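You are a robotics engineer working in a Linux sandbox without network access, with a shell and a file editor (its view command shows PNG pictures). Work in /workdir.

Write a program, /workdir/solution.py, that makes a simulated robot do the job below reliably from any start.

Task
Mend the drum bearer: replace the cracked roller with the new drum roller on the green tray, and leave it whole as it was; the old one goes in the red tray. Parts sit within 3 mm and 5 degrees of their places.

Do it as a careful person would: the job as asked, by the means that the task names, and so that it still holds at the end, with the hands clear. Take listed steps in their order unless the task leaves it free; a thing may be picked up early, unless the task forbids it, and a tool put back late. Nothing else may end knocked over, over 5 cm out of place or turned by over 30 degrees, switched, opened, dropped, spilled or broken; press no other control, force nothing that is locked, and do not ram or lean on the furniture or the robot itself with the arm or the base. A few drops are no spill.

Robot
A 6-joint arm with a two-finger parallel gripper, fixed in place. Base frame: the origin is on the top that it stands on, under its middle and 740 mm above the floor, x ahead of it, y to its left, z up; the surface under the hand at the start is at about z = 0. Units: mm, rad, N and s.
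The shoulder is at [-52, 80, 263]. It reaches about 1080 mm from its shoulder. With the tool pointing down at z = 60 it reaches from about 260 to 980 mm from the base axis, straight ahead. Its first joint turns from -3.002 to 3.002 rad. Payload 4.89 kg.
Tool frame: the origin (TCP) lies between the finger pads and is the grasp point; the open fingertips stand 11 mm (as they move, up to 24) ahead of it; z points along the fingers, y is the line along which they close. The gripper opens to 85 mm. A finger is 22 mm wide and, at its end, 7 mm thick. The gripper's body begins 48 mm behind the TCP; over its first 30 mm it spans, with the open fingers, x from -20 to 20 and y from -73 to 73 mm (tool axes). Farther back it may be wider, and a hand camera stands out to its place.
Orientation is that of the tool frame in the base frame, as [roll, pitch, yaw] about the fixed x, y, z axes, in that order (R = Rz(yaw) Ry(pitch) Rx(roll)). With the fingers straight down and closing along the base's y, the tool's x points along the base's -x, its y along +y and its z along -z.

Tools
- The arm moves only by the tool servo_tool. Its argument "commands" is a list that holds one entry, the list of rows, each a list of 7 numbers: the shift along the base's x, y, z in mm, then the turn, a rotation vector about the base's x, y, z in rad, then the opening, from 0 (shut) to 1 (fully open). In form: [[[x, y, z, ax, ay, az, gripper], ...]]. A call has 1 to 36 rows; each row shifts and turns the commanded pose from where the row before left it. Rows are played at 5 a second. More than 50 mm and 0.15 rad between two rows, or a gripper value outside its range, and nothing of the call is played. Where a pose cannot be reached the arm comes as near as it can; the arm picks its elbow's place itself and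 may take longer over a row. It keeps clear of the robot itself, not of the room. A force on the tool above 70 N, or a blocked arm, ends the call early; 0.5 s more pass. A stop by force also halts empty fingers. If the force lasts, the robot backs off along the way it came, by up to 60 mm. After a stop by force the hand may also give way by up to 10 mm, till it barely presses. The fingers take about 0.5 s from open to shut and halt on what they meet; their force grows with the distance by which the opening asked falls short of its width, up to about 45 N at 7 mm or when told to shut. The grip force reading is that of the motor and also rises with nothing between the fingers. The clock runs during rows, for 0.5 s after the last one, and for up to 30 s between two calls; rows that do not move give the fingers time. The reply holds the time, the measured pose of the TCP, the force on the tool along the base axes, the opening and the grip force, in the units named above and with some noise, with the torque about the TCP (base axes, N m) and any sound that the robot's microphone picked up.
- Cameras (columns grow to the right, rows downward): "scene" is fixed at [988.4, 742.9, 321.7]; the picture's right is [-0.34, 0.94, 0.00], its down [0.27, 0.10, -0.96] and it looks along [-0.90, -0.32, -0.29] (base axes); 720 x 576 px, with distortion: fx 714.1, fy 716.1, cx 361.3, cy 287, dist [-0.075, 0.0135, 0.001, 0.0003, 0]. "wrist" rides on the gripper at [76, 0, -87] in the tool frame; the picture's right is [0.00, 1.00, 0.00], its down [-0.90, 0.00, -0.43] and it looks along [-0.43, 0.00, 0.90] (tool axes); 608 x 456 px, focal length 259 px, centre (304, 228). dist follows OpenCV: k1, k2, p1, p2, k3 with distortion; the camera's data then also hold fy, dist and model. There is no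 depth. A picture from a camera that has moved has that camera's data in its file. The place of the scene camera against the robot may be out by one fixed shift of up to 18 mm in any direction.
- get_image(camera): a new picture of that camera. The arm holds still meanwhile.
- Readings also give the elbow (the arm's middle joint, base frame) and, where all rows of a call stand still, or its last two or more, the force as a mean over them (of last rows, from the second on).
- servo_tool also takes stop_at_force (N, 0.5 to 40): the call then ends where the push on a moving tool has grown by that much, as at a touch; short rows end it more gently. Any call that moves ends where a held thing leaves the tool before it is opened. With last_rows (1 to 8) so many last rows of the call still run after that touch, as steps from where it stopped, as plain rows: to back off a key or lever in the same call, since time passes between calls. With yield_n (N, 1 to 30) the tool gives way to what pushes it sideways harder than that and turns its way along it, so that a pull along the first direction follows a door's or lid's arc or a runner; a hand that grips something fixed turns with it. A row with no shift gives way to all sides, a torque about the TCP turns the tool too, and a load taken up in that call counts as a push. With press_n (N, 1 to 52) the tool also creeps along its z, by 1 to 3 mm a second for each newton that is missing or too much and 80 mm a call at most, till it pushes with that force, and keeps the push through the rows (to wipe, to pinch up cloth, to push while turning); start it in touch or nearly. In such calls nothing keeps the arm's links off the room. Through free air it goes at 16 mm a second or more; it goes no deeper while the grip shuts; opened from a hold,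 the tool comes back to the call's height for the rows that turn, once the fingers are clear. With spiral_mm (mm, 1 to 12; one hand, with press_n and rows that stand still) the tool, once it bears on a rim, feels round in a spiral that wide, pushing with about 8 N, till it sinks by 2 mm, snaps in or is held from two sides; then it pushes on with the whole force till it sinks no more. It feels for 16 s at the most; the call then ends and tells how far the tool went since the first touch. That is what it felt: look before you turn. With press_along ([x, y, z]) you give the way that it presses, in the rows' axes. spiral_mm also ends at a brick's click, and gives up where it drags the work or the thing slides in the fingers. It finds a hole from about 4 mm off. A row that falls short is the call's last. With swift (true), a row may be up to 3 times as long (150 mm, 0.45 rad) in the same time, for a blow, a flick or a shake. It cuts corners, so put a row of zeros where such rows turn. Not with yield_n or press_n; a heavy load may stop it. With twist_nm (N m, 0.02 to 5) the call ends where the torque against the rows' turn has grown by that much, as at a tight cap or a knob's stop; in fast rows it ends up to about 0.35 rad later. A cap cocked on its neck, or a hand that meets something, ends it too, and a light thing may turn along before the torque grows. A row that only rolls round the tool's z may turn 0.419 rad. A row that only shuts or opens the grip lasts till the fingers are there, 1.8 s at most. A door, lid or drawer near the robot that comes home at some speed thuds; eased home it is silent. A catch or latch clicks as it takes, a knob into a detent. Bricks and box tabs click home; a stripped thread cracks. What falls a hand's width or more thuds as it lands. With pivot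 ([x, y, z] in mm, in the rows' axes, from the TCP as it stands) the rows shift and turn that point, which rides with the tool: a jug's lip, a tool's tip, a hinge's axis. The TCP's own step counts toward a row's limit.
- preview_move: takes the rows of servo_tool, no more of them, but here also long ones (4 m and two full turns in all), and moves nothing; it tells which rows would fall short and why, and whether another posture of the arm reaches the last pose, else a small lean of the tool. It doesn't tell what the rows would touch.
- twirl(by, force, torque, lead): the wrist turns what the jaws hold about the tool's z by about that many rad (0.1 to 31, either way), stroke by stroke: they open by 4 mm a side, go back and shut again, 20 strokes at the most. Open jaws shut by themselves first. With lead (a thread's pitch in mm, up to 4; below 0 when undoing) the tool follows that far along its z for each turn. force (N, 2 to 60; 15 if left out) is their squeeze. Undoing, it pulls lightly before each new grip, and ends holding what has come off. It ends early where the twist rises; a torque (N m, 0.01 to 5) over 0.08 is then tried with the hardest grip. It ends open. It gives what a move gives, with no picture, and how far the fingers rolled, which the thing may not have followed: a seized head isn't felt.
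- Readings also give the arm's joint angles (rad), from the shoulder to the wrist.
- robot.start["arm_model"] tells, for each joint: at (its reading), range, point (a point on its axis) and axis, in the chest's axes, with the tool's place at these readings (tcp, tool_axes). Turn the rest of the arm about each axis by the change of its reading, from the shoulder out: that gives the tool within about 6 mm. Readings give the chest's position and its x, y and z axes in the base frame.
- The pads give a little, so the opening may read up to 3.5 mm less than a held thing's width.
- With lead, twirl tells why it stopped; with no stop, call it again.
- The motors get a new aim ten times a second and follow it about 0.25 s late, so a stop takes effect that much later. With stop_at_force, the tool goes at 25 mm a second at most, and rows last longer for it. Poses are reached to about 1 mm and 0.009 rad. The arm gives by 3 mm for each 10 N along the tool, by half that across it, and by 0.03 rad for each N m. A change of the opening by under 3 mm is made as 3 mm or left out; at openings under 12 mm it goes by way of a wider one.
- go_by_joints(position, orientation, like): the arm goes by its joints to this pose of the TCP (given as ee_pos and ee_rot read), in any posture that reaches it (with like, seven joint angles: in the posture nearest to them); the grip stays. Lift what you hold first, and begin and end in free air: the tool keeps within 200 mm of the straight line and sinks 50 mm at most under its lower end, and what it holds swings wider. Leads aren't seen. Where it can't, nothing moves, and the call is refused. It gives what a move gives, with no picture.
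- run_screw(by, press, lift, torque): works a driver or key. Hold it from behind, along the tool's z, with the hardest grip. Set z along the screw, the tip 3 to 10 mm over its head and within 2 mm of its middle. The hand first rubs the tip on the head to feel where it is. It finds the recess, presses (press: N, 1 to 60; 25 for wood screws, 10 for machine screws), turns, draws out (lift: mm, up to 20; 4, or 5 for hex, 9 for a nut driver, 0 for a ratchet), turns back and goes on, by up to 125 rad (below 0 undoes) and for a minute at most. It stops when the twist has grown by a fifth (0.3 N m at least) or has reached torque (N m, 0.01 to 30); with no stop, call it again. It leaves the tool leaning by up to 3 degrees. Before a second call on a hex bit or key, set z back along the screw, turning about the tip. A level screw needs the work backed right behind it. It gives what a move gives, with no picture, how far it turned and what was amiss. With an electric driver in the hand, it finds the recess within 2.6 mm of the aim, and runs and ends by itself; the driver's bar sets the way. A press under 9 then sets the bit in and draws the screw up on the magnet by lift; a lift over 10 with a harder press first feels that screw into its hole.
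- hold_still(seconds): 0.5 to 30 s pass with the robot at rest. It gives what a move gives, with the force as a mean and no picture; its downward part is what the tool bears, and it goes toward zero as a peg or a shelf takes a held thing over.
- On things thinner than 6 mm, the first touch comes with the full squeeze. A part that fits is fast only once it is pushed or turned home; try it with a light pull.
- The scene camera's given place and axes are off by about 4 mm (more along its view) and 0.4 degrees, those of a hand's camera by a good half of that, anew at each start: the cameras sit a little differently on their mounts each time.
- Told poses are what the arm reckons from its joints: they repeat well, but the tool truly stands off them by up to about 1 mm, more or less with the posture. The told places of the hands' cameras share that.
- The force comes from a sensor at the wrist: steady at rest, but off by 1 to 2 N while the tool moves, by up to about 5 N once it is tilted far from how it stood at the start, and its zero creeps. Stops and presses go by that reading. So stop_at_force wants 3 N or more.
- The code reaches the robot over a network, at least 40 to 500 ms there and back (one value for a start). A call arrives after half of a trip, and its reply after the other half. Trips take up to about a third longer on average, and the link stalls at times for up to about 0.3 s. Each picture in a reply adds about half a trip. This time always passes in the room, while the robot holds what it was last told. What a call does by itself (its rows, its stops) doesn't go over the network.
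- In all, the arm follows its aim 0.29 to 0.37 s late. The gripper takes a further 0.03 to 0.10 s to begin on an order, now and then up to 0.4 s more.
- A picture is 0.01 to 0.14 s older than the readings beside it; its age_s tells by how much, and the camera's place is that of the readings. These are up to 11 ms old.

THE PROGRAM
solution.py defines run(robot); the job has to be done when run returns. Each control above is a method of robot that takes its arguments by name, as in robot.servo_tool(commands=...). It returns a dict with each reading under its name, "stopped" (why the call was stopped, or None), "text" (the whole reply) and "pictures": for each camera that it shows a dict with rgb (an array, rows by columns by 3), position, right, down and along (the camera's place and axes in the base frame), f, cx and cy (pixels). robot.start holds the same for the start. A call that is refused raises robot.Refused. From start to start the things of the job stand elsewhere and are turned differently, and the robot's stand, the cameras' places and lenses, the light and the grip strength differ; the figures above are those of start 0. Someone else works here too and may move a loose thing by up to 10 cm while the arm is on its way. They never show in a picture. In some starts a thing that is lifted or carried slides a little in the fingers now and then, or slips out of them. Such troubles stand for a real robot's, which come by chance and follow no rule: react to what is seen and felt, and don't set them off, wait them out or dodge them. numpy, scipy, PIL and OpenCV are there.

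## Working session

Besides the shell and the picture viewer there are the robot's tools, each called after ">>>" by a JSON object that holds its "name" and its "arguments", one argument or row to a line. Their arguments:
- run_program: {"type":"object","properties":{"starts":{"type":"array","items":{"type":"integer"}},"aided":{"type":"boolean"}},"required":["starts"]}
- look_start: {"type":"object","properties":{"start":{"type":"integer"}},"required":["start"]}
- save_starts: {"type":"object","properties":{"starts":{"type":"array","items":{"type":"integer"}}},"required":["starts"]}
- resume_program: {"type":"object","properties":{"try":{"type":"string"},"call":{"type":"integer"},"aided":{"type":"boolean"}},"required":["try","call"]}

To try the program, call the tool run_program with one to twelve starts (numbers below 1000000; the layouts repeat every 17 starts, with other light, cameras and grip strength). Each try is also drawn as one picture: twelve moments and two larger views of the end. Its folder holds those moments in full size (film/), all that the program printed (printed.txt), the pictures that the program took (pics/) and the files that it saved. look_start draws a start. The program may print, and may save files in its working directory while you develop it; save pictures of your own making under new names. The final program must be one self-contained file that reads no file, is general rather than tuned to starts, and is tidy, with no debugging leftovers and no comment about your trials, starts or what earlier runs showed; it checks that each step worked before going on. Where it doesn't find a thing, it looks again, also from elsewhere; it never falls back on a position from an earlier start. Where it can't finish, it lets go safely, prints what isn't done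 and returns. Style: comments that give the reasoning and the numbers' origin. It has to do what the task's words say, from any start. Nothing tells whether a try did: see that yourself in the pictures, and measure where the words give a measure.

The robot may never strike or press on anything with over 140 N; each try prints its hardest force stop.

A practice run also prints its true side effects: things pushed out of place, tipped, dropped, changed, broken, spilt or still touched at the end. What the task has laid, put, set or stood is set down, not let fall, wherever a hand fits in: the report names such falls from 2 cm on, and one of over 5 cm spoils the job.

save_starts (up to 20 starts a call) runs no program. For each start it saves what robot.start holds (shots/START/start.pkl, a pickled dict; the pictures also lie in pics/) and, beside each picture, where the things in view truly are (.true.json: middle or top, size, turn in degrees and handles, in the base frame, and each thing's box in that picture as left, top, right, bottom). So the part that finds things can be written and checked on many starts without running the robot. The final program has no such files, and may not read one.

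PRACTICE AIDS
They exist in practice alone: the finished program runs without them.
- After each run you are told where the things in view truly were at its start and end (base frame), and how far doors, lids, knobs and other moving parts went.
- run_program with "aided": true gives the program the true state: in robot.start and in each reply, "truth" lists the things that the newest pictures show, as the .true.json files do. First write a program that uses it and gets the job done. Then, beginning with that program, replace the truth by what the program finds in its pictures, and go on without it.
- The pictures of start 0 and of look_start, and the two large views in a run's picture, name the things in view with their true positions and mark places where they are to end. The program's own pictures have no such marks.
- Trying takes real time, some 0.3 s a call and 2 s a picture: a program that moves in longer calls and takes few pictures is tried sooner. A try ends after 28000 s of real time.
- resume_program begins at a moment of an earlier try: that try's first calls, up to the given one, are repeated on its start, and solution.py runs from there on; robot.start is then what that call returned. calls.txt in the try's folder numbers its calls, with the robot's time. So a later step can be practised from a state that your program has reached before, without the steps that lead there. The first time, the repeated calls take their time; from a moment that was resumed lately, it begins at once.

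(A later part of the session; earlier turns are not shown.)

View /workdir/v/a.png

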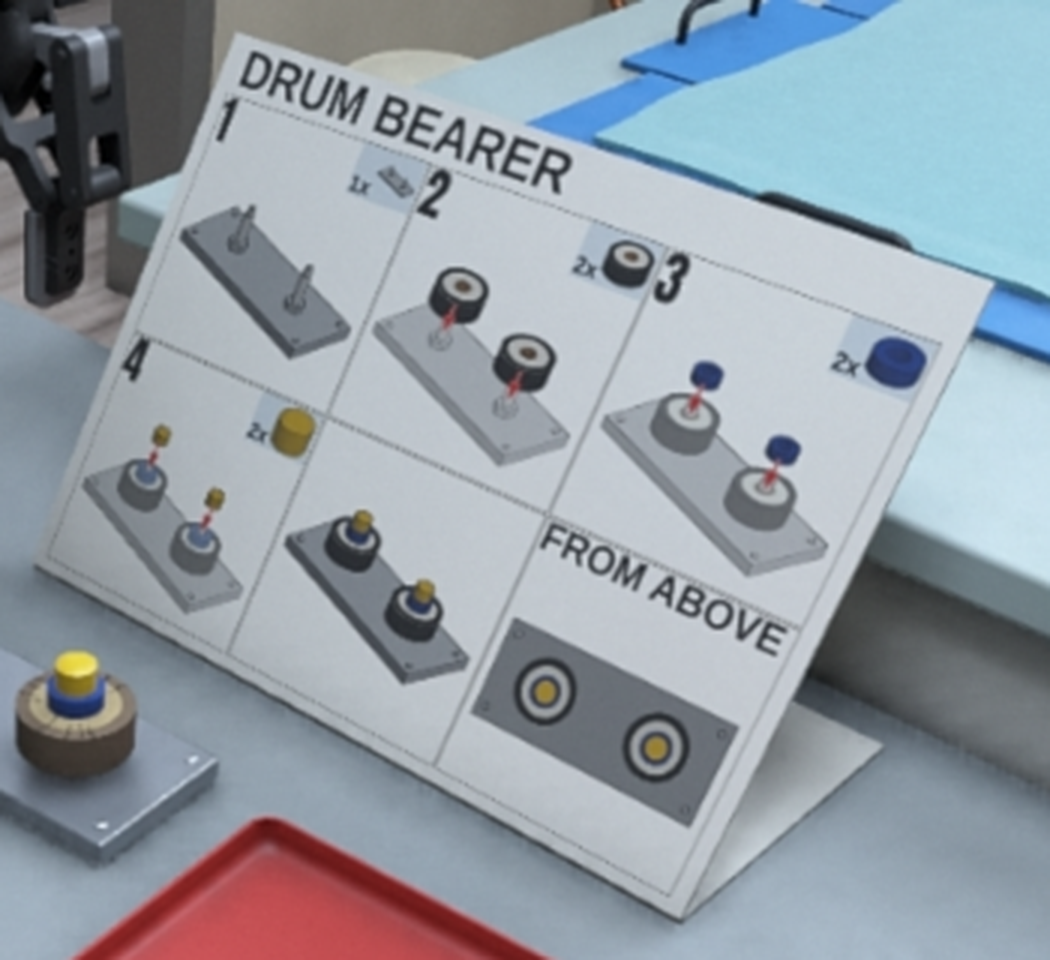

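View /workdir/v/b.png

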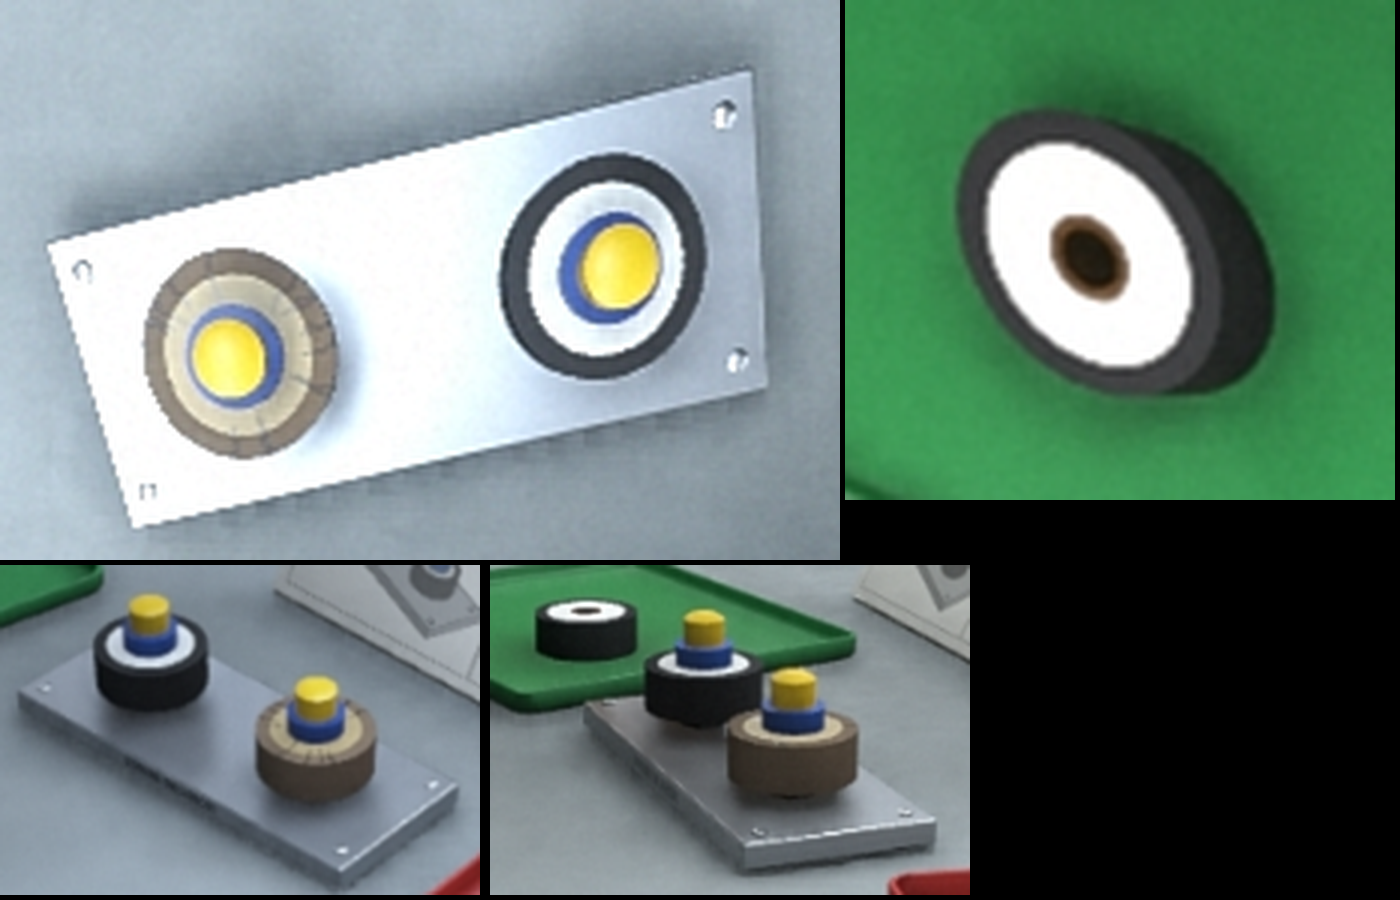

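```bash
cd /workdir; cat > solution.py <<'EOF'
import numpy as np, os
from scipy.spatial.transform import Rotation as Rot

class A:
    def __init__(s, robot):
        s.r=robot; s.last=robot.start; s.g=1.0
    @property
    def p(s): return np.array(s.last['ee_pos'],float)
    @property
    def R(s): return Rot.from_euler('xyz',s.last['ee_rot'])
    def call(s,rows,tag='',**kw):
        s.last=s.r.servo_tool(commands=[[list(map(float,r)) for r in rows]],**kw)
        l=s.last
        print(tag,'t',l['time_s'],l['ee_pos'],l['ee_rot'],'F',l['wrist_force'],'T',l['wrist_torque'],'w',l['grip_width'],l['gripper_force'],l['stopped'],list(l.get('pictures',{})), l.get('sound'))
        return l
    def go(s,p,yaw,g=None,step=40,tag='go',**kw):
        if g is not None: s.g=g
        Rt=Rot.from_euler('z',yaw)*Rot.from_euler('x',np.pi)
        d=np.array(p)-s.p; w=(Rt*s.R.inv()).as_rotvec()
        n=int(max(1,np.ceil(np.linalg.norm(d)/step),np.ceil(np.linalg.norm(w)/0.14)))
        return s.call([[*(d/n),*(w/n),s.g]]*n+[[0]*6+[s.g]]*2,tag,**kw)
    def grip(s,w,tag='grip'):
        s.g=w/85
        return s.call([[0]*6+[s.g]]*3,tag)

def run(robot):
    print(os.getcwd(), os.listdir('.'))
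    a=A(robot)
    T=robot.start['truth']
    T=T['things'] if isinstance(T,dict) else T
    c=np.array([t for t in T if t['name']=='cracked roller'][0]['centre'])
    yaw=np.radians(41)
    a.go([c[0],c[1],200],np.pi/2+yaw)
    print(a.last['text']); print(a.last.keys())
    robot.get_image(camera='wrist')
    a.go([c[0],c[1],130],yaw)
    r=robot.get_image(camera='wrist'); print(r['text']); print(r.keys())
    # touch table at various openings
    q=c[:2]+110*np.array([np.sin(yaw),-np.cos(yaw)])
    a.go([q[0],q[1],130],yaw)
    for w in (85,58,28,20,0):
        a.go([q[0],q[1],32],yaw,g=w/85)
        a.call([[0,0,-2,0,0,0,a.g]]*15,'touch %d'%w,stop_at_force=4)
        print(a.last['text'])
        a.call([[0,0,0,0,0,0,a.g]]*3,'still')
    a.go([q[0],q[1],130],yaw,g=40/85)
    a.go([c[0],c[1],130],yaw)
    a.go([c[0],c[1],81],yaw)
    robot.get_image(camera='wrist')
    a.grip(0); print(a.last['text'])
    robot.get_image(camera='wrist')
    for i in range(8):
        a.call([[0,0,1,0,0,0,0]]*2+[[0]*7]*2,'pull')
    print(a.last['text'])
    a.go([c[0],c[1],130],yaw)
    robot.get_image(camera='wrist');robot.get_image(camera='scene')
    a.go([q[0],q[1],100],yaw)
    a.go([q[0],q[1],32],yaw)
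    a.call([[0,0,-2,0,0,0,a.g]]*15,'set',stop_at_force=4)
    a.grip(40)
    a.go([q[0],q[1],130],yaw,g=48/85)
    robot.get_image(camera='wrist')
    a.go([c[0],c[1],130],yaw)
    robot.get_image(camera='wrist')
    a.go([c[0],c[1],71],yaw)
    robot.get_image(camera='wrist')
    a.grip(0)
    for i in range(4):
        a.call([[0,0,1,0,0,0,0]]*2+[[0]*7]*2,'pull')
    a.go([c[0],c[1],130],yaw)
    robot.get_image(camera='wrist')
    q=q+60*np.array([np.cos(yaw),np.sin(yaw)])
    a.go([q[0],q[1],100],yaw)
    a.go([q[0],q[1],32],yaw)
    a.call([[0,0,-2,0,0,0,a.g]]*15,'set',stop_at_force=4)
    a.grip(48)
    a.go([q[0],q[1],100],yaw,g=1)
    robot.get_image(camera='wrist')
    a.go([c[0],c[1],100],yaw)
    robot.get_image(camera='wrist')
    a.go([c[0],c[1],46],yaw)
    a.grip(0)
    robot.get_image(camera='wrist')
    for i in range(4):
        a.call([[0,0,1,0,0,0,0]]*2+[[0]*7]*2,'pull')
    a.go([c[0],c[1],110],yaw)
    robot.get_image(camera='wrist');robot.get_image(camera='scene')
    a.go([291,692,110],yaw)
    a.go([291,692,35],yaw)
    a.call([[0,0,-2,0,0,0,a.g]]*15,'set',stop_at_force=4)
    a.grip(85)
    a.go([291,692,110],yaw)
    robot.get_image(camera='wrist')
    a.go([c[0],c[1],110],yaw)
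    robot.get_image(camera='wrist')
    a.go([c[0]+40*np.cos(yaw),c[1]+40*np.sin(yaw),50+40],yaw)
    robot.get_image(camera='wrist')
    a.go([c[0]-50*np.cos(yaw),c[1]-50*np.sin(yaw),50+40],yaw)
    robot.get_image(camera='wrist');robot.get_image(camera='scene')
EOF
```

```text
(no output)
```

>>> {"name": "run_program", "arguments": {
  "starts": [0],
  "aided": true
}}

```text
start 0: the program ran to its end; ended at 102 s after 85 calls; force stops 0; side effects: none; picture: runs/002_start0/film.png
truly, at the start (base frame, mm): drum bearer middle [97.0, 428.0, 32.0], turned 41.0 degrees; drum roller middle [56.0, 392.0, 34.0], turned 41.0 degrees; thrust collar middle [56.0, 392.0, 50.0], turned 41.0 degrees; drum roller middle [-86.0, 268.0, 15.0], turned 53.0 degrees; thrust collar middle [139.0, 464.0, 50.0], turned 41.0 degrees; axle cap middle [56.0, 392.0, 62.0], turned 41.0 degrees; axle cap middle [139.0, 464.0, 62.0], turned 41.0 degrees; cracked roller middle [139.0, 464.0, 34.0], turned 41.0 degrees; bearer scrap top [291.0, 692.0, 4.0], turned 30.0 degrees; red tray middle [291.0, 692.0, 10.0], turned 30.0 degrees; bearer leaflet middle [-165.0, 583.0, 133.0], turned 41.0 degrees
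truly, at the end (base frame, mm): drum bearer middle [90.0, 438.0, 32.0], turned 48.0 degrees; drum roller middle [53.0, 397.0, 34.0], turned 48.0 degrees; thrust collar middle [53.0, 397.0, 50.0], turned 48.0 degrees; drum roller middle [-86.0, 268.0, 15.0], turned 53.0 degrees; thrust collar middle [127.0, 479.0, 50.0], turned 31.0 degrees; axle cap middle [127.0, 479.0, 62.0], turned 49.0 degrees; cracked roller middle [127.0, 479.0, 34.0], turned 31.0 degrees; bearer scrap top [291.0, 692.0, 4.0], turned 30.0 degrees; red tray middle [291.0, 692.0, 10.0], turned 30.0 degrees; green tray middle [-126.0, 249.0, 7.0], turned 53.0 degrees; bearer leaflet middle [-165.0, 583.0, 133.0], turned 41.0 degrees
row 15: the force on the tool changed by as much as was asked; the commanded pose now lies on the row's line, as far along as the tool got [] None
grip t 78.0 [193.0, 420.0, 23.8] [-3.089, -0.001, 1.01] F [0.1, 0.7, -1.0] T [-0.11, 0.04, 0.01] w 48.0 0.1 None [] None
go t 79.5 [197.5, 419.4, 27.6] [-3.089, -0.002, 1.002] F [0.1, 0.3, -1.0] T [-0.06, 0.04, -0.01] w 84.8 0.1 None [] None
go t 80.5 [197.6, 419.4, 29.5] [-3.089, -0.002, 1.002] F [-0.3, 0.3, -1.4] T [-0.05, -0.02, -0.02] w 84.8 0.1 None [] None
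go t 81.7 [197.6, 419.4, 29.5] [-3.089, -0.002, 1.002] F [0.1, 0.4, -1.1] T [-0.07, 0.03, -0.01] w 84.8 0.0 None [] None
grip t 83.6 [197.6, 419.4, 29.4] [-3.089, -0.002, 1.002] F [-0.2, 0.3, -1.0] T [-0.06, -0.01, -0.02] w 0.0 35.8 None [] None
pull t 85.2 [197.5, 419.4, 31.4] [-3.089, -0.002, 1.002] F [0.5, 0.2, -0.9] T [-0.03, 0.11, -0.02] w 0.0 36.7 None [] None
pull t 86.8 [197.4, 419.3, 33.2] [-3.089, -0.002, 1.002] F [-0.4, -0.4, -1.0] T [0.03, -0.03, -0.02] w 0.0 35.7 None [] None
pull t 88.3 [197.4, 419.6, 35.3] [-3.089, -0.002, 1.002] F [-0.2, -0.2, -1.3] T [0.01, 0.0, -0.02] w 0.0 36.2 None [] None
pull t 89.8 [197.3, 419.6, 37.3] [-3.089, -0.002, 1.002] F [-0.1, -0.2, -0.8] T [0.01, 0.02, -0.04] w 0.0 36.1 None [] None
go t 90.7 [197.5, 419.2, 38.5] [-3.089, -0.002, 1.002] F [-0.2, 0.2, -1.2] T [-0.03, -0.01, -0.02] w 0.0 36.4 None [] None
go t 91.8 [199.8, 424.4, 39.2] [-3.089, -0.002, 1.002] F [-0.5, -0.4, -0.7] T [0.03, -0.07, -0.03] w 0.0 36.4 None [] None
go t 92.7 [203.0, 429.2, 39.1] [-3.089, -0.002, 1.002] F [-1.1, 0.0, -0.3] T [-0.02, -0.15, -0.03] w 0.0 36.2 None [] None
set t 95.4 [202.9, 429.3, 24.0] [-3.089, -0.002, 1.002] F [-0.9, -0.9, 0.7] T [0.12, -0.09, 0.0] w 0.0 36.4 stopped in row 10: the force on the tool changed by as much as was asked; the commanded pose now lies on the row's line, as far along as the tool got [] None
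grip t 97.3 [202.9, 429.3, 23.8] [-3.088, -0.003, 1.002] F [-0.3, 0.1, -0.9] T [-0.02, -0.03, 0.0] w 85.2 0.1 None [] None
go t 98.3 [205.8, 433.9, 25.9] [-3.088, -0.003, 1.002] F [-0.8, 0.1, -1.0] T [-0.03, -0.11, -0.01] w 85.2 0.1 None [] None
go t 99.4 [205.5, 434.8, 26.8] [-3.088, -0.003, 1.002] F [-0.5, 1.0, -0.4] T [-0.17, -0.07, -0.01] w 85.2 0.0 None [] None
go t 100.4 [205.4, 434.6, 28.8] [-3.073, -0.004, 1.002] F [-0.1, 0.1, -1.6] T [-0.03, 0.0, -0.01] w 85.2 0.1 None [] None
go t 101.4 [204.5, 434.2, 29.8] [-3.075, -0.002, 1.002] F [0.2, 0.4, -1.3] T [-0.07, 0.06, 0.01] w 85.2 0.1 None [] None
```

```bash
cd /workdir; ls runs/002_start0 runs/002_start0/pics | head -20; cut -c1-330 runs/002_start0/printed.txt | head -90
```

```text
runs/002_start0:
calls.txt
film
film.png
pics
printed.txt
solution.py

runs/002_start0/pics:
000_scene.json
000_scene.png
000_wrist.json
000_wrist.png
002_wrist.json
002_wrist.png
005_wrist.json
005_wrist.png
030_wrist.json
030_wrist.png
033_wrist.json
/workdir/runs/002_start0 ['.link', 'solution.py', 'printed.txt', 'pics']
go t 2.5 [139.2, 464.2, 199.8] [-3.14, 0.004, 2.285] F [-0.4, 0.0, -0.2] T [-0.01, -0.03, -0.01] w 85.2 0.0 None [] None
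time_s: 2.5
ee_pos: [139.2, 464.2, 199.8]
ee_rot: [-3.14, 0.004, 2.285]
wrist_force: [-0.4, 0.0, -0.2]
mean force: [-0.35, 0.08, -0.34]
wrist_torque: [-0.01, -0.03, -0.01]
grip_width: 85.2
gripper_force: 0.0
joint angles: [1.114, 0.106, 0.0, 2.136, 2.239, 1.573, 1.97]
elbow: [73.9, 43.2, 686.0]
joints allow a turn about the tool's z of: [1.047, -4.887]
chest position: [-0.2, -0.0, 262.9]
chest axes: [[1.0, 0.0, 0.0], [0.0, 1.0, 0.0], [0.0, 0.0, 1.0]]
dict_keys(['stopped', 'text', 'time_s', 'ee_pos', 'ee_rot', 'wrist_force', 'mean force', 'wrist_torque', 'grip_width', 'gripper_force', 'joint angles', 'elbow', "joints allow a turn about the tool's z of", 'chest position', 'chest axes', 'truth', 'pictures'])
go t 5.1 [141.5, 462.9, 149.8] [-3.138, -0.009, 1.187] F [-1.2, -1.0, 0.2] T [0.11, -0.15, 0.0] w 85.2 0.0 None [] None
taken
dict_keys(['stopped', 'text', 'taken', 'truth', 'pictures'])
go t 6.2 [149.0, 455.2, 149.0] [-3.131, -0.002, 1.162] F [-1.0, 0.8, -0.5] T [-0.14, -0.12, -0.01] w 85.2 0.1 None [] None
go t 7.0 [154.8, 449.2, 141.5] [-3.124, -0.007, 1.14] F [-0.6, -0.3, -0.6] T [0.03, -0.07, -0.02] w 85.2 0.0 None [] None
touch 85 t 10.8 [155.1, 449.4, 111.8] [-3.124, -0.007, 1.14] F [-0.1, 0.1, -0.8] T [-0.03, 0.0, 0.0] w 85.2 0.0 None [] None
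time_s: 10.8
ee_pos: [155.1, 449.4, 111.8]
ee_rot: [-3.124, -0.007, 1.14]
wrist_force: [-0.1, 0.1, -0.8]
wrist_torque: [-0.03, 0.0, 0.0]
grip_width: 85.2
gripper_force: 0.0
joint angles: [1.056, 0.264, 0.0, 2.262, 2.531, 1.553, 3.058]
elbow: [108.0, 100.0, 672.7]
joints allow a turn about the tool's z of: [0.0, -6.109]
chest position: [-0.2, -0.0, 262.9]
chest axes: [[1.0, 0.0, 0.0], [0.0, 1.0, 0.0], [0.0, 0.0, 1.0]]
still t 12.1 [155.1, 449.3, 111.8] [-3.124, -0.005, 1.14] F [0.3, 0.0, -0.8] T [-0.03, 0.05, 0.0] w 85.2 0.1 None [] None
go t 13.6 [161.7, 442.7, 104.7] [-3.124, -0.003, 1.115] F [-0.1, -0.1, -0.5] T [0.02, -0.01, 0.0] w 58.0 0.0 None [] None
touch 58 t 16.5 [161.9, 442.7, 87.7] [-3.122, -0.003, 1.115] F [0.5, 1.4, 0.0] T [-0.21, 0.08, 0.0] w 58.0 0.1 stopped in row 11: the force on the tool changed by as much as was asked; the commanded pose now lies on the row's line, as far along as the tool got [] None
time_s: 16.5
ee_pos: [161.9, 442.7, 87.7]
ee_rot: [-3.122, -0.003, 1.115]
wrist_force: [0.5, 1.4, 0.0]
wrist_torque: [-0.21, 0.08, 0.0]
grip_width: 58.0
gripper_force: 0.1
joint angles: [1.035, 0.316, 0.0, 2.29, 2.609, 1.55, 3.061]
elbow: [122.1, 116.9, 666.9]
joints allow a turn about the tool's z of: [0.0, -6.109]
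chest position: [-0.2, -0.0, 262.9]
chest axes: [[1.0, 0.0, 0.0], [0.0, 1.0, 0.0], [0.0, 0.0, 1.0]]
stopped in row 11: the force on the tool changed by as much as was asked; the commanded pose now lies on the row's line, as far along as the tool got
still t 17.8 [161.8, 442.7, 87.8] [-3.122, -0.003, 1.115] F [0.5, 1.2, -0.1] T [-0.19, 0.06, 0.0] w 58.0 0.2 None [] None
go t 19.3 [164.8, 439.3, 85.3] [-3.119, -0.003, 1.106] F [-0.4, -0.1, -0.2] T [0.0, -0.03, 0.0] w 27.9 0.1 None [] None
touch 28 t 20.5 [164.9, 439.3, 84.9] [-3.119, -0.002, 1.106] F [-0.4, -0.2, -0.4] T [0.0, -0.04, 0.0] w 27.9 0.1 stopped in row 3: the force on the tool changed by as much as was asked; the commanded pose now lies on the row's line, as far along as the tool got [] None
time_s: 20.5
ee_pos: [164.9, 439.3, 84.9]
ee_rot: [-3.119, -0.002, 1.106]
wrist_force: [-0.4, -0.2, -0.4]
wrist_torque: [0.0, -0.04, 0.0]
grip_width: 27.9
gripper_force: 0.1
joint angles: [1.023, 0.319, 0.0, 2.299, 2.62, 1.548, 3.058]
elbow: [123.8, 118.0, 665.9]
joints allow a turn about the tool's z of: [0.0, -6.109]
chest position: [-0.2, -0.0, 262.9]
chest axes: [[1.0, 0.0, 0.0], [0.0, 1.0, 0.0], [0.0, 0.0, 1.0]]
stopped in row 3: the force on the tool changed by as much as was asked; the commanded pose now lies on the row's line, as far along as the tool got
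still t 21.8 [164.9, 439.3, 84.9] [-3.119, -0.003, 1.106] F [-0.6, 0.0, -0.8] T [-0.02, -0.07, -0.01] w 27.9 0.1 None [] None
go t 23.4 [167.1, 435.9, 82.6] [-3.119, -0.003, 1.098] F [-0.4, -0.2, -0.9] T [0.0, -0.02, 0.01] w 20.0 0.0 None [] None
touch 20 t 25.9 [167.4, 435.8, 68.4] [-3.119, -0.002, 1.098] F [-1.6, 0.1, 0.8] T [-0.06, -0.2, -0.01] w 20.0 0.1 stopped in row 10: the force on the tool changed by as much as was asked; the commanded pose now lies on the row's line, as far along as the tool got [] None
time_s: 25.9
ee_pos: [167.4, 435.8, 68.4]
ee_rot: [-3.119, -0.002, 1.098]
wrist_force: [-1.6, 0.1, 0.8]
wrist_torque: [-0.06, -0.2, -0.01]
grip_width: 20.0
gripper_force: 0.1
joint angles: [1.012, 0.361, 0.0, 2.314, 2.676, 1.548, 3.056]
elbow: [134.0, 131.1, 661.0]
joints allow a turn about the tool's z of: [0.0, -6.109]
chest position: [-0.2, -0.0, 262.9]
chest axes: [[1.0, 0.0, 0.0], [0.0, 1.0, 0.0], [0.0, 0.0, 1.0]]
stopped in row 10: the force on the tool changed by as much as was asked; the commanded pose now lies on the row's line, as far along as the tool got
still t 27.2 [167.4, 435.8, 68.4] [-3.119, -0.002, 1.098] F [-1.2, 0.3, 0.3] T [-0.07, -0.12, -0.01] w 20.0 0.0 None [] None
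go t 28.1 [170.3, 433.4, 66.4] [-3.119, -0.003, 1.082] F [-0.5, 0.4, -0.2] T [-0.09, -0.03, -0.01] w 0.0 34.2 None [] None
touch 0 t 31.9 [170.7, 433.4, 39.6] [-3.117, -0.003, 1.082] F [1.0, -0.8, 0.3] T [0.07, 0.1, -0.01] w 0.0 33.9 stopped in row 15: the force on the tool changed by as much as was asked; the commanded pose now lies on the row's line, as far along as the tool got [] None
time_s: 31.9
ee_pos: [170.7, 433.4, 39.6]
ee_rot: [-3.117, -0.003, 1.082]
wrist_force: [1.0, -0.8, 0.3]
wrist_torque: [0.07, 0.1, -0.01]
```

View /workdir/runs/002_start0/film.png

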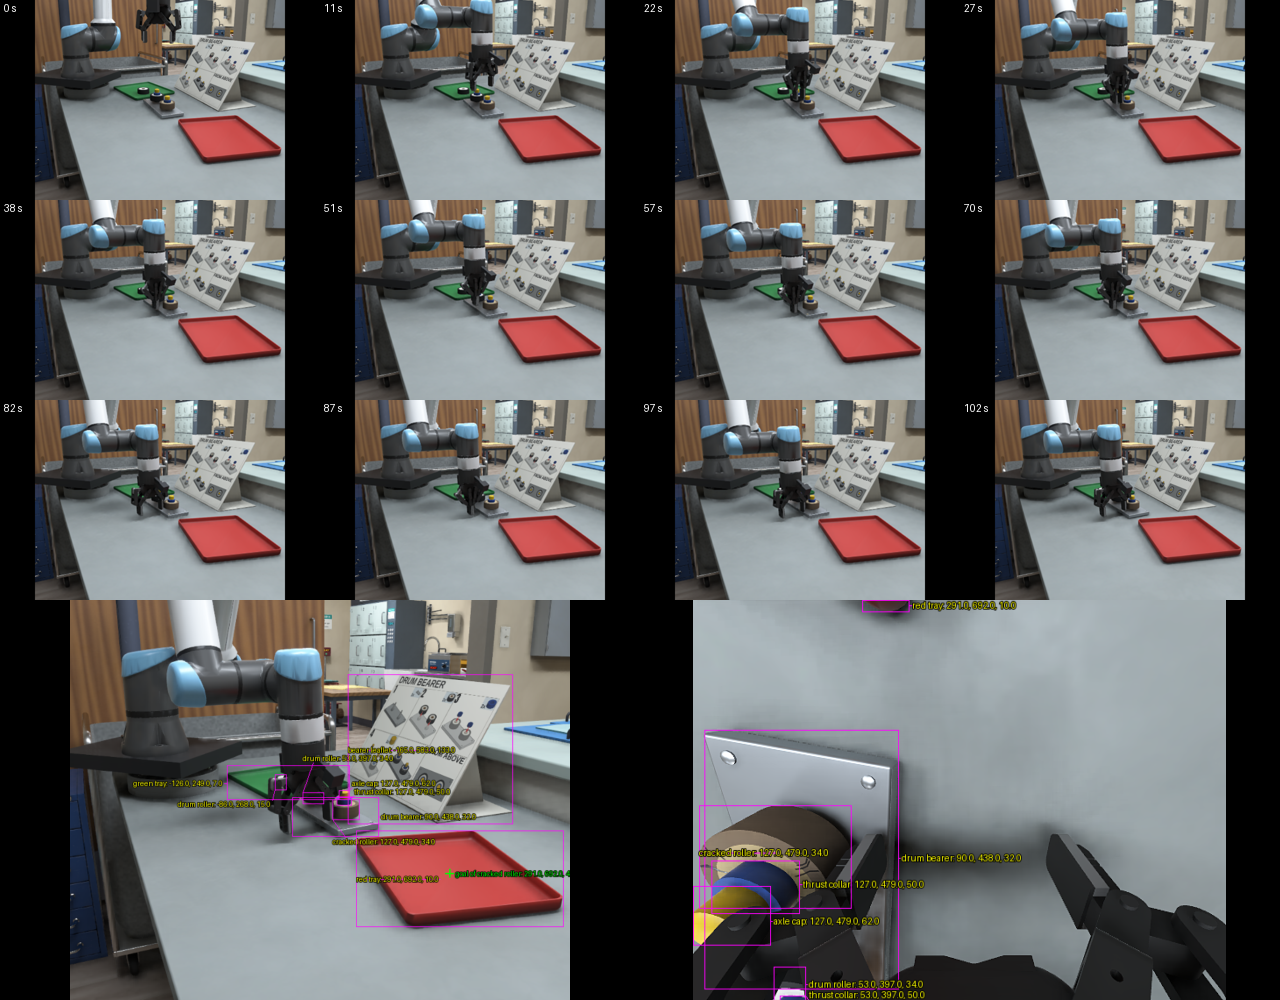

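```bash
cd /workdir; python3 - <<'EOF'
s=open('solution.py').read()
s=s.replace("""        return s.call([[*(d/n),*(w/n),s.g]]*n+[[0]*6+[s.g]]*2,tag,**kw)
""","""        s.call([[*(d/n),*(w/n),s.g]]*n+[[0]*6+[s.g]]*2,tag,**kw)
        if np.linalg.norm(s.p-p)>4: print(s.last['text']); raise SystemExit
""")
s=s.replace("yaw=np.radians(41)","yaw=np.radians(41+180)").replace("np.pi/2+yaw","-np.pi/2+yaw")
s=s.replace("q=c[:2]+110*","q=c[:2]-110*").replace("q=q+60*","q=q-60*")
s=s.replace("    print(a.last['text']); print(a.last.keys())\n","").replace("        print(a.last['text'])\n        a.call([[0,0,0","        a.call([[0,0,0").replace("; print(r['text']); print(r.keys())","")
s=s.replace("l['stopped'],list(l.get('pictures',{})), l.get('sound'))","l.get('mean force'),(l['stopped'] or '')[:50],{k:v for k,v in l.items() if k not in KN})")
s=s.replace("class A:","KN=['stopped', 'text', 'time_s', 'ee_pos', 'ee_rot', 'wrist_force', 'mean force', 'wrist_torque', 'grip_width', 'gripper_force', 'joint angles', 'elbow', \"joints allow a turn about the tool's z of\", 'chest position', 'chest axes', 'truth', 'pictures']\nclass A:")
s=s.replace("[[0,0,-2,0,0,0,a.g]]*15,'touch","[[0,0,-2,0,0,0,a.g]]*14,'touch")
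s=s.replace("; print(a.last['text'])\n    robot","\n    robot").replace("    print(a.last['text'])\n    a.go","    a.go")
open('solution.py','w').write(s)
EOF
```

```text
(no output)
```

>>> {"name": "run_program", "arguments": {
  "starts": [0],
  "aided": true
}}

```text
start 0: the program ran to its end; ended at 110 s after 85 calls; force stops 0; side effects: none; picture: runs/003_start0/film.png
truly, at the start (base frame, mm): drum bearer middle [97.0, 428.0, 32.0], turned 41.0 degrees; drum roller middle [56.0, 392.0, 34.0], turned 41.0 degrees; thrust collar middle [56.0, 392.0, 50.0], turned 41.0 degrees; drum roller middle [-86.0, 268.0, 15.0], turned 53.0 degrees; thrust collar middle [139.0, 464.0, 50.0], turned 41.0 degrees; axle cap middle [56.0, 392.0, 62.0], turned 41.0 degrees; axle cap middle [139.0, 464.0, 62.0], turned 41.0 degrees; cracked roller middle [139.0, 464.0, 34.0], turned 41.0 degrees; bearer scrap top [291.0, 692.0, 4.0], turned 30.0 degrees; red tray middle [291.0, 692.0, 10.0], turned 30.0 degrees; bearer leaflet middle [-165.0, 583.0, 133.0], turned 41.0 degrees
truly, at the end (base frame, mm): drum bearer middle [97.0, 428.0, 32.0], turned 41.0 degrees; drum roller middle [56.0, 392.0, 34.0], turned 41.0 degrees; thrust collar middle [56.0, 392.0, 50.0], turned 41.0 degrees; drum roller middle [-86.0, 268.0, 15.0], turned 53.0 degrees; thrust collar middle [256.0, 420.0, 5.0], turned 41.0 degrees; axle cap middle [56.0, 392.0, 62.0], turned 41.0 degrees; axle cap middle [211.0, 380.0, 7.0], turned 41.0 degrees; cracked roller middle [291.0, 692.0, 15.0], turned 41.0 degrees; bearer scrap top [291.0, 692.0, 4.0], turned 30.0 degrees; red tray middle [291.0, 692.0, 10.0], turned 30.0 degrees; bearer leaflet middle [-165.0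, 583.0, 133.0], turned 41.0 degrees; green tray middle [-126.0, 249.0, 7.0], turned 53.0 degrees
9, 0.12]  {}
go t 81.6 [256.0, 420.5, 100.7] [-3.141, 0.0, -2.421] F [-0.7, -0.7, -0.4] T [0.08, -0.08, -0.01] w 85.2 0.1 [-0.98, -0.59, 0.02]  {}
go t 83.7 [140.0, 464.0, 99.4] [3.136, 0.003, -2.431] F [0.4, 0.0, -0.1] T [-0.03, 0.06, -0.01] w 85.2 0.1 [-0.58, 0.25, -0.34]  {}
go t 85.3 [138.1, 463.9, 46.3] [-3.138, 0.001, -2.422] F [-1.1, -0.3, -0.4] T [0.02, -0.11, -0.02] w 85.2 0.0 [-0.38, 0.03, -0.75]  {}
grip t 86.8 [138.0, 463.7, 46.5] [-3.138, 0.001, -2.422] F [0.0, -0.1, -1.0] T [0.0, 0.05, -0.02] w 58.0 44.6 [-0.42, -0.16, -0.33]  {}
pull t 88.4 [139.3, 463.9, 47.8] [-3.138, 0.001, -2.422] F [-0.5, 0.2, -1.7] T [-0.06, -0.03, -0.03] w 58.0 44.5 [-0.22, 0.09, -1.73]  {}
pull t 89.9 [139.1, 463.9, 49.5] [-3.138, 0.001, -2.422] F [-0.5, 0.1, -1.4] T [-0.03, -0.05, -0.03] w 58.0 44.3 [-0.22, -0.02, -1.33]  {}
pull t 91.4 [139.2, 463.8, 52.0] [-3.138, 0.001, -2.422] F [-1.1, 0.0, -1.1] T [-0.02, -0.14, -0.02] w 58.0 44.5 [-0.64, -0.03, -1.19]  {}
pull t 92.9 [139.0, 463.8, 53.8] [-3.138, 0.001, -2.422] F [-0.6, -0.1, -0.8] T [0.0, -0.06, -0.02] w 58.0 44.5 [-0.56, -0.29, -0.99]  {}
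go t 94.5 [138.8, 464.2, 110.4] [3.14, -0.005, -2.431] F [-0.6, -0.7, -1.0] T [0.09, -0.07, -0.03] w 58.0 44.2 [-0.66, -0.63, -0.76]  {}
go t 97.2 [290.5, 691.8, 109.7] [3.138, 0.002, -2.423] F [-0.6, -0.3, -1.3] T [0.02, -0.09, -0.01] w 58.0 44.5 [-0.64, 0.17, -1.12]  {}
go t 98.7 [290.7, 691.8, 34.9] [-3.136, 0.0, -2.422] F [-0.7, -0.1, -1.4] T [-0.01, -0.09, 0.01] w 58.0 44.6 [-0.16, 0.12, -1.69]  {}
set t 100.6 [290.4, 692.0, 27.4] [-3.138, 0.0, -2.422] F [0.2, -0.3, -0.3] T [0.12, 0.01, -0.03] w 58.0 44.2 None stopped in row 7: the force on the tool changed by {'stopped in row 7': "the force on the tool changed by as much as was asked; the commanded pose now lies on the row's line, as far along as the tool got"}
grip t 102.1 [290.4, 692.0, 27.4] [-3.138, 0.0, -2.422] F [-0.1, -0.5, -0.4] T [0.06, -0.01, -0.02] w 84.8 0.0 [-0.1, -0.54, -0.48]  {}
go t 103.8 [291.4, 692.1, 109.9] [-3.138, 0.0, -2.431] F [-0.5, -0.1, 0.5] T [0.0, -0.05, -0.01] w 84.8 0.2 [-0.75, -0.4, 0.59]  {}
go t 106.4 [139.2, 463.6, 110.2] [3.138, -0.004, -2.422] F [-0.7, 0.2, -0.4] T [-0.04, -0.08, -0.01] w 84.8 0.1 [-0.44, -0.32, -0.54]  {}
go t 108.0 [108.5, 438.0, 89.4] [3.141, 0.007, -2.433] F [0.3, 0.2, -0.4] T [-0.04, 0.07, 0.0] w 84.8 0.1 [0.03, 0.19, -0.58]  {}
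go t 109.8 [176.5, 496.1, 89.9] [3.138, -0.002, -2.422] F [-0.6, -0.5, -0.4] T [0.04, -0.08, 0.0] w 84.8 0.1 [-0.29, 0.12, -0.1]  {}
```

```bash
cd /workdir; cut -c1-175 runs/003_start0/printed.txt | head -54; cat > mont.py <<'EOF'
import sys,glob
from PIL import Image, ImageDraw
def mont(files,out,cols=3,w=480,crop=None):
    ims=[Image.open(f).convert('RGB') for f in files]
    if crop: ims=[i.crop(crop) for i in ims]
    h=int(w*ims[0].height/ims[0].width)
    M=Image.new('RGB',(w*cols,h*((len(ims)+cols-1)//cols)))
    for i,(f,im) in enumerate(zip(files,ims)):
        im=im.resize((w,h),Image.LANCZOS); ImageDraw.Draw(im).text((3,3),f[-28:],fill=(255,0,255))
        M.paste(im,((i%cols)*w,(i//cols)*h))
    M.save(out)
if __name__=='__main__':
    mont(sys.argv[3:],'v/m.png',int(sys.argv[1]),int(sys.argv[2]))
EOF
python3 mont.py 4 380 $(ls runs/003_start0/pics/*wrist.png | tail -n +2)
```

```text
/workdir/runs/003_start0 ['.link', 'solution.py', 'printed.txt', 'pics']
go t 2.5 [139.2, 464.2, 199.8] [-3.14, 0.004, 2.285] F [-0.4, 0.0, -0.2] T [-0.01, -0.03, -0.01] w 85.2 0.0 [-0.35, 0.08, -0.34]  {}
go t 6.1 [139.0, 464.0, 130.0] [3.14, -0.005, -2.424] F [-0.6, 0.2, 0.0] T [-0.06, -0.07, -0.01] w 85.2 0.0 [-0.53, 0.17, -0.17]  {}
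go t 7.9 [211.5, 381.1, 130.1] [-3.138, 0.0, -2.424] F [-0.8, 0.5, -0.6] T [-0.08, -0.09, 0.01] w 85.2 0.2 [-0.1, -0.36, -0.8]  {}
go t 9.6 [211.5, 380.8, 31.8] [3.137, 0.002, -2.424] F [-0.7, -0.1, -0.3] T [-0.01, -0.1, -0.01] w 85.2 0.0 [-0.34, 0.29, -0.56]  {}
touch 85 t 12.8 [211.6, 381.1, 10.9] [3.139, 0.0, -2.424] F [-0.5, 0.1, 1.2] T [-0.01, -0.08, -0.01] w 85.2 0.0 None stopped in row 13: the force on the tool changed b {'stopp
still t 14.1 [211.6, 381.1, 11.0] [3.139, 0.002, -2.424] F [-0.4, 0.5, 0.5] T [-0.06, -0.07, -0.01] w 85.2 0.3 [-0.51, 0.18, 0.72]  {}
go t 15.4 [210.9, 380.6, 31.8] [3.142, 0.0, -2.431] F [-0.5, 0.2, -0.9] T [-0.04, -0.06, -0.02] w 58.0 0.0 [-0.66, 0.12, -0.85]  {}
touch 58 t 17.7 [211.1, 380.7, 19.3] [3.142, 0.0, -2.431] F [-0.9, -0.2, 0.4] T [-0.01, -0.08, -0.02] w 58.4 0.7 None stopped in row 9: the force on the tool changed by {'stop
still t 19.0 [211.1, 380.7, 19.3] [3.142, 0.0, -2.431] F [-1.0, -0.5, 0.1] T [0.04, -0.09, -0.02] w 58.0 0.1 [-0.82, -0.08, 0.37]  {}
go t 20.3 [211.1, 380.7, 31.6] [3.141, 0.0, -2.423] F [-0.1, 0.4, -1.3] T [-0.06, -0.01, -0.02] w 28.3 0.0 [-0.32, 0.1, -0.9]  {}
touch 28 t 22.2 [211.1, 381.5, 23.7] [3.141, 0.0, -2.423] F [-1.1, 0.5, 0.5] T [-0.09, -0.14, 0.02] w 27.9 0.1 None stopped in row 7: the force on the tool changed by {'stoppe
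still t 23.5 [211.0, 381.5, 23.7] [3.141, 0.0, -2.423] F [-0.9, 0.7, 0.0] T [-0.11, -0.12, 0.01] w 28.3 0.1 [-0.76, 0.52, 0.18]  {}
go t 24.8 [211.3, 380.5, 31.6] [-3.141, 0.0, -2.431] F [-0.2, 0.3, -0.2] T [-0.09, -0.03, -0.01] w 20.0 0.0 [-0.29, 0.4, -0.2]  {}
touch 20 t 26.7 [211.4, 380.6, 24.1] [-3.141, 0.0, -2.431] F [-0.1, -0.4, 0.3] T [0.04, -0.02, -0.01] w 20.0 0.1 None stopped in row 6: the force on the tool changed by {'stop
still t 28.0 [211.4, 380.5, 24.1] [-3.141, 0.0, -2.431] F [-0.6, -0.7, 0.5] T [0.07, -0.06, -0.01] w 20.0 0.1 [-0.51, -0.46, 0.35]  {}
go t 29.3 [211.0, 381.5, 31.5] [3.142, 0.0, -2.422] F [-0.3, 0.1, -0.9] T [-0.04, -0.03, -0.01] w 0.0 35.9 [-0.24, -0.05, -0.93]  {}
touch 0 t 31.1 [211.4, 381.6, 23.8] [3.142, 0.0, -2.422] F [-0.1, 0.0, 0.2] T [-0.01, 0.0, -0.02] w 0.0 36.9 None stopped in row 6: the force on the tool changed by {'stopped 
still t 32.4 [211.4, 381.6, 23.8] [3.142, 0.0, -2.422] F [0.2, 0.6, -0.1] T [-0.08, 0.03, -0.03] w 0.0 35.7 [-0.02, 0.28, -0.11]  {}
go t 34.1 [210.6, 380.4, 129.8] [3.142, 0.0, -2.422] F [-0.6, 0.4, -0.7] T [-0.08, -0.05, -0.05] w 40.0 0.1 [-0.84, -0.17, -0.19]  {}
go t 35.9 [138.4, 463.9, 130.1] [-3.141, 0.0, -2.431] F [0.1, -0.3, -1.2] T [0.03, 0.03, -0.01] w 40.0 0.1 [-0.49, 0.55, -0.66]  {}
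go t 37.4 [139.8, 464.6, 81.1] [-3.141, 0.0, -2.431] F [-0.1, -0.2, -1.0] T [0.0, -0.01, -0.01] w 40.0 0.0 [-0.18, 0.07, -0.89]  {}
grip t 39.0 [139.9, 464.6, 81.3] [3.141, 0.0, -2.424] F [0.1, -0.5, 1.0] T [0.06, -0.02, -0.04] w 20.0 44.5 [0.11, -0.58, 0.6]  {}
pull t 40.6 [139.9, 464.6, 81.3] [-3.141, 0.0, -2.423] F [0.2, 0.1, -5.6] T [0.06, -0.01, -0.01] w 20.0 44.4 [0.52, 0.39, -5.3]  {}
pull t 42.1 [139.9, 464.6, 81.4] [-3.141, 0.0, -2.423] F [0.3, 0.4, -12.5] T [0.09, -0.02, -0.01] w 20.0 44.6 [0.6, 0.69, -11.91]  {}
pull t 43.6 [139.6, 464.5, 87.3] [-3.141, 0.0, -2.423] F [-0.6, 0.2, -1.0] T [-0.03, -0.06, -0.01] w 20.0 44.9 [-0.79, -0.24, -2.72]  {'heard': 'pop'}
pull t 45.1 [139.4, 464.3, 89.2] [-3.141, 0.0, -2.423] F [-1.0, 0.0, -1.2] T [0.0, -0.12, -0.03] w 20.0 44.8 [-0.72, -0.14, -1.39]  {}
pull t 46.6 [139.4, 464.4, 91.1] [-3.141, 0.0, -2.423] F [-0.4, 0.1, -0.4] T [-0.03, -0.03, -0.05] w 20.0 44.5 [-0.22, 0.04, -0.59]  {}
pull t 48.2 [139.4, 464.1, 93.1] [-3.141, 0.0, -2.423] F [-0.2, -0.2, -0.3] T [-0.01, 0.01, -0.03] w 20.0 44.8 [-0.51, 0.0, -0.3]  {}
pull t 49.7 [139.3, 464.1, 95.2] [-3.141, 0.0, -2.423] F [-0.3, -0.1, -0.5] T [0.0, -0.01, -0.01] w 20.0 44.8 [-0.5, -0.19, -0.45]  {}
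pull t 51.2 [139.4, 464.1, 97.2] [-3.141, 0.0, -2.423] F [-0.7, -0.1, -0.9] T [0.0, -0.11, -0.02] w 20.0 45.3 [-0.61, -0.13, -0.91]  {}
go t 52.5 [139.5, 464.3, 130.1] [-3.142, -0.002, -2.431] F [-0.7, 0.2, -1.1] T [-0.05, -0.08, -0.01] w 20.0 44.3 [-0.74, -0.27, -0.67]  {}
go t 54.4 [210.8, 381.1, 100.3] [3.138, -0.002, -2.423] F [-1.1, 0.8, -0.2] T [-0.14, -0.14, -0.02] w 20.0 44.8 [-0.22, 0.02, -0.05]  {}
go t 55.9 [211.4, 380.8, 32.0] [3.142, 0.004, -2.423] F [-0.1, 0.0, 0.3] T [0.01, 0.0, -0.01] w 20.0 44.7 [0.02, 0.34, -0.37]  {}
set t 57.5 [211.5, 380.8, 26.2] [3.142, 0.004, -2.423] F [-0.3, 0.6, 0.1] T [-0.1, -0.03, -0.01] w 20.0 44.7 None stopped in row 5: the force on the tool changed by {'stopped 
grip t 59.0 [211.5, 380.7, 26.1] [3.142, 0.004, -2.423] F [-0.3, 0.3, -0.1] T [-0.07, -0.03, -0.01] w 40.0 0.0 [-0.42, 0.54, -0.25]  {}
go t 60.7 [211.1, 380.5, 129.9] [-3.141, 0.002, -2.43] F [-0.7, 0.5, -0.3] T [-0.08, -0.09, -0.03] w 48.0 0.1 [-0.96, -0.42, -0.04]  {}
go t 62.6 [139.0, 464.4, 129.7] [3.138, -0.004, -2.43] F [-0.1, -0.2, -0.5] T [0.02, -0.02, -0.02] w 48.0 0.0 [-0.69, 0.5, -0.67]  {}
go t 64.2 [139.1, 463.9, 71.1] [-3.14, 0.0, -2.421] F [-0.4, 0.1, -0.2] T [-0.02, -0.04, 0.0] w 48.0 0.1 [-0.09, 0.51, -0.7]  {}
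grip t 65.8 [139.0, 463.9, 71.3] [-3.14, 0.0, -2.421] F [0.2, 0.7, -0.4] T [-0.08, 0.03, 0.01] w 27.9 44.5 [-0.18, 0.28, -0.24]  {}
pull t 67.3 [139.2, 463.9, 73.2] [-3.14, 0.0, -2.421] F [-0.5, -0.3, -0.8] T [0.02, -0.04, 0.01] w 27.9 44.7 [-0.58, -0.33, -0.83]  {}
pull t 68.8 [139.1, 463.9, 75.3] [-3.14, 0.0, -2.421] F [-0.6, 0.2, -0.7] T [-0.02, -0.06, -0.01] w 27.9 45.1 [-0.45, -0.01, -0.78]  {}
pull t 70.3 [139.2, 463.8, 77.5] [-3.14, 0.0, -2.421] F [-0.4, 0.4, -0.4] T [-0.07, -0.03, -0.01] w 27.9 44.4 [-0.61, 0.52, -0.23]  {}
pull t 71.8 [139.0, 463.9, 79.2] [-3.14, 0.0, -2.421] F [-0.1, 0.1, -0.4] T [-0.04, 0.01, -0.03] w 27.9 44.8 [-0.32, 0.27, -0.19]  {}
go t 73.4 [139.0, 464.0, 130.1] [-3.14, 0.0, -2.43] F [-0.7, -0.1, -1.1] T [-0.02, -0.07, -0.02] w 27.9 44.6 [-0.85, -0.13, -0.68]  {}
go t 75.4 [256.8, 420.4, 100.1] [3.142, 0.0, -2.421] F [0.2, 0.6, -0.8] T [-0.11, 0.05, -0.04] w 27.9 45.0 [0.05, 0.0, -0.7]  {}
go t 77.0 [256.3, 420.6, 32.3] [-3.141, -0.002, -2.43] F [0.1, 0.1, -0.7] T [-0.01, 0.04, 0.0] w 27.9 44.9 [0.24, 0.05, -0.81]  {}
set t 78.6 [256.3, 420.5, 26.1] [-3.141, -0.002, -2.43] F [-0.5, 0.2, 0.3] T [-0.04, -0.05, 0.01] w 27.9 44.1 None stopped in row 5: the force on the tool changed by {'stopped
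grip t 80.1 [256.2, 420.5, 26.1] [-3.141, -0.002, -2.43] F [-0.6, 0.2, 0.2] T [-0.04, -0.06, 0.01] w 47.6 0.0 [-0.41, 0.09, 0.12]  {}
go t 81.6 [256.0, 420.5, 100.7] [-3.141, 0.0, -2.421] F [-0.7, -0.7, -0.4] T [0.08, -0.08, -0.01] w 85.2 0.1 [-0.98, -0.59, 0.02]  {}
go t 83.7 [140.0, 464.0, 99.4] [3.136, 0.003, -2.431] F [0.4, 0.0, -0.1] T [-0.03, 0.06, -0.01] w 85.2 0.1 [-0.58, 0.25, -0.34]  {}
go t 85.3 [138.1, 463.9, 46.3] [-3.138, 0.001, -2.422] F [-1.1, -0.3, -0.4] T [0.02, -0.11, -0.02] w 85.2 0.0 [-0.38, 0.03, -0.75]  {}
grip t 86.8 [138.0, 463.7, 46.5] [-3.138, 0.001, -2.422] F [0.0, -0.1, -1.0] T [0.0, 0.05, -0.02] w 58.0 44.6 [-0.42, -0.16, -0.33]  {}
pull t 88.4 [139.3, 463.9, 47.8] [-3.138, 0.001, -2.422] F [-0.5, 0.2, -1.7] T [-0.06, -0.03, -0.03] w 58.0 44.5 [-0.22, 0.09, -1.73]  {}
```

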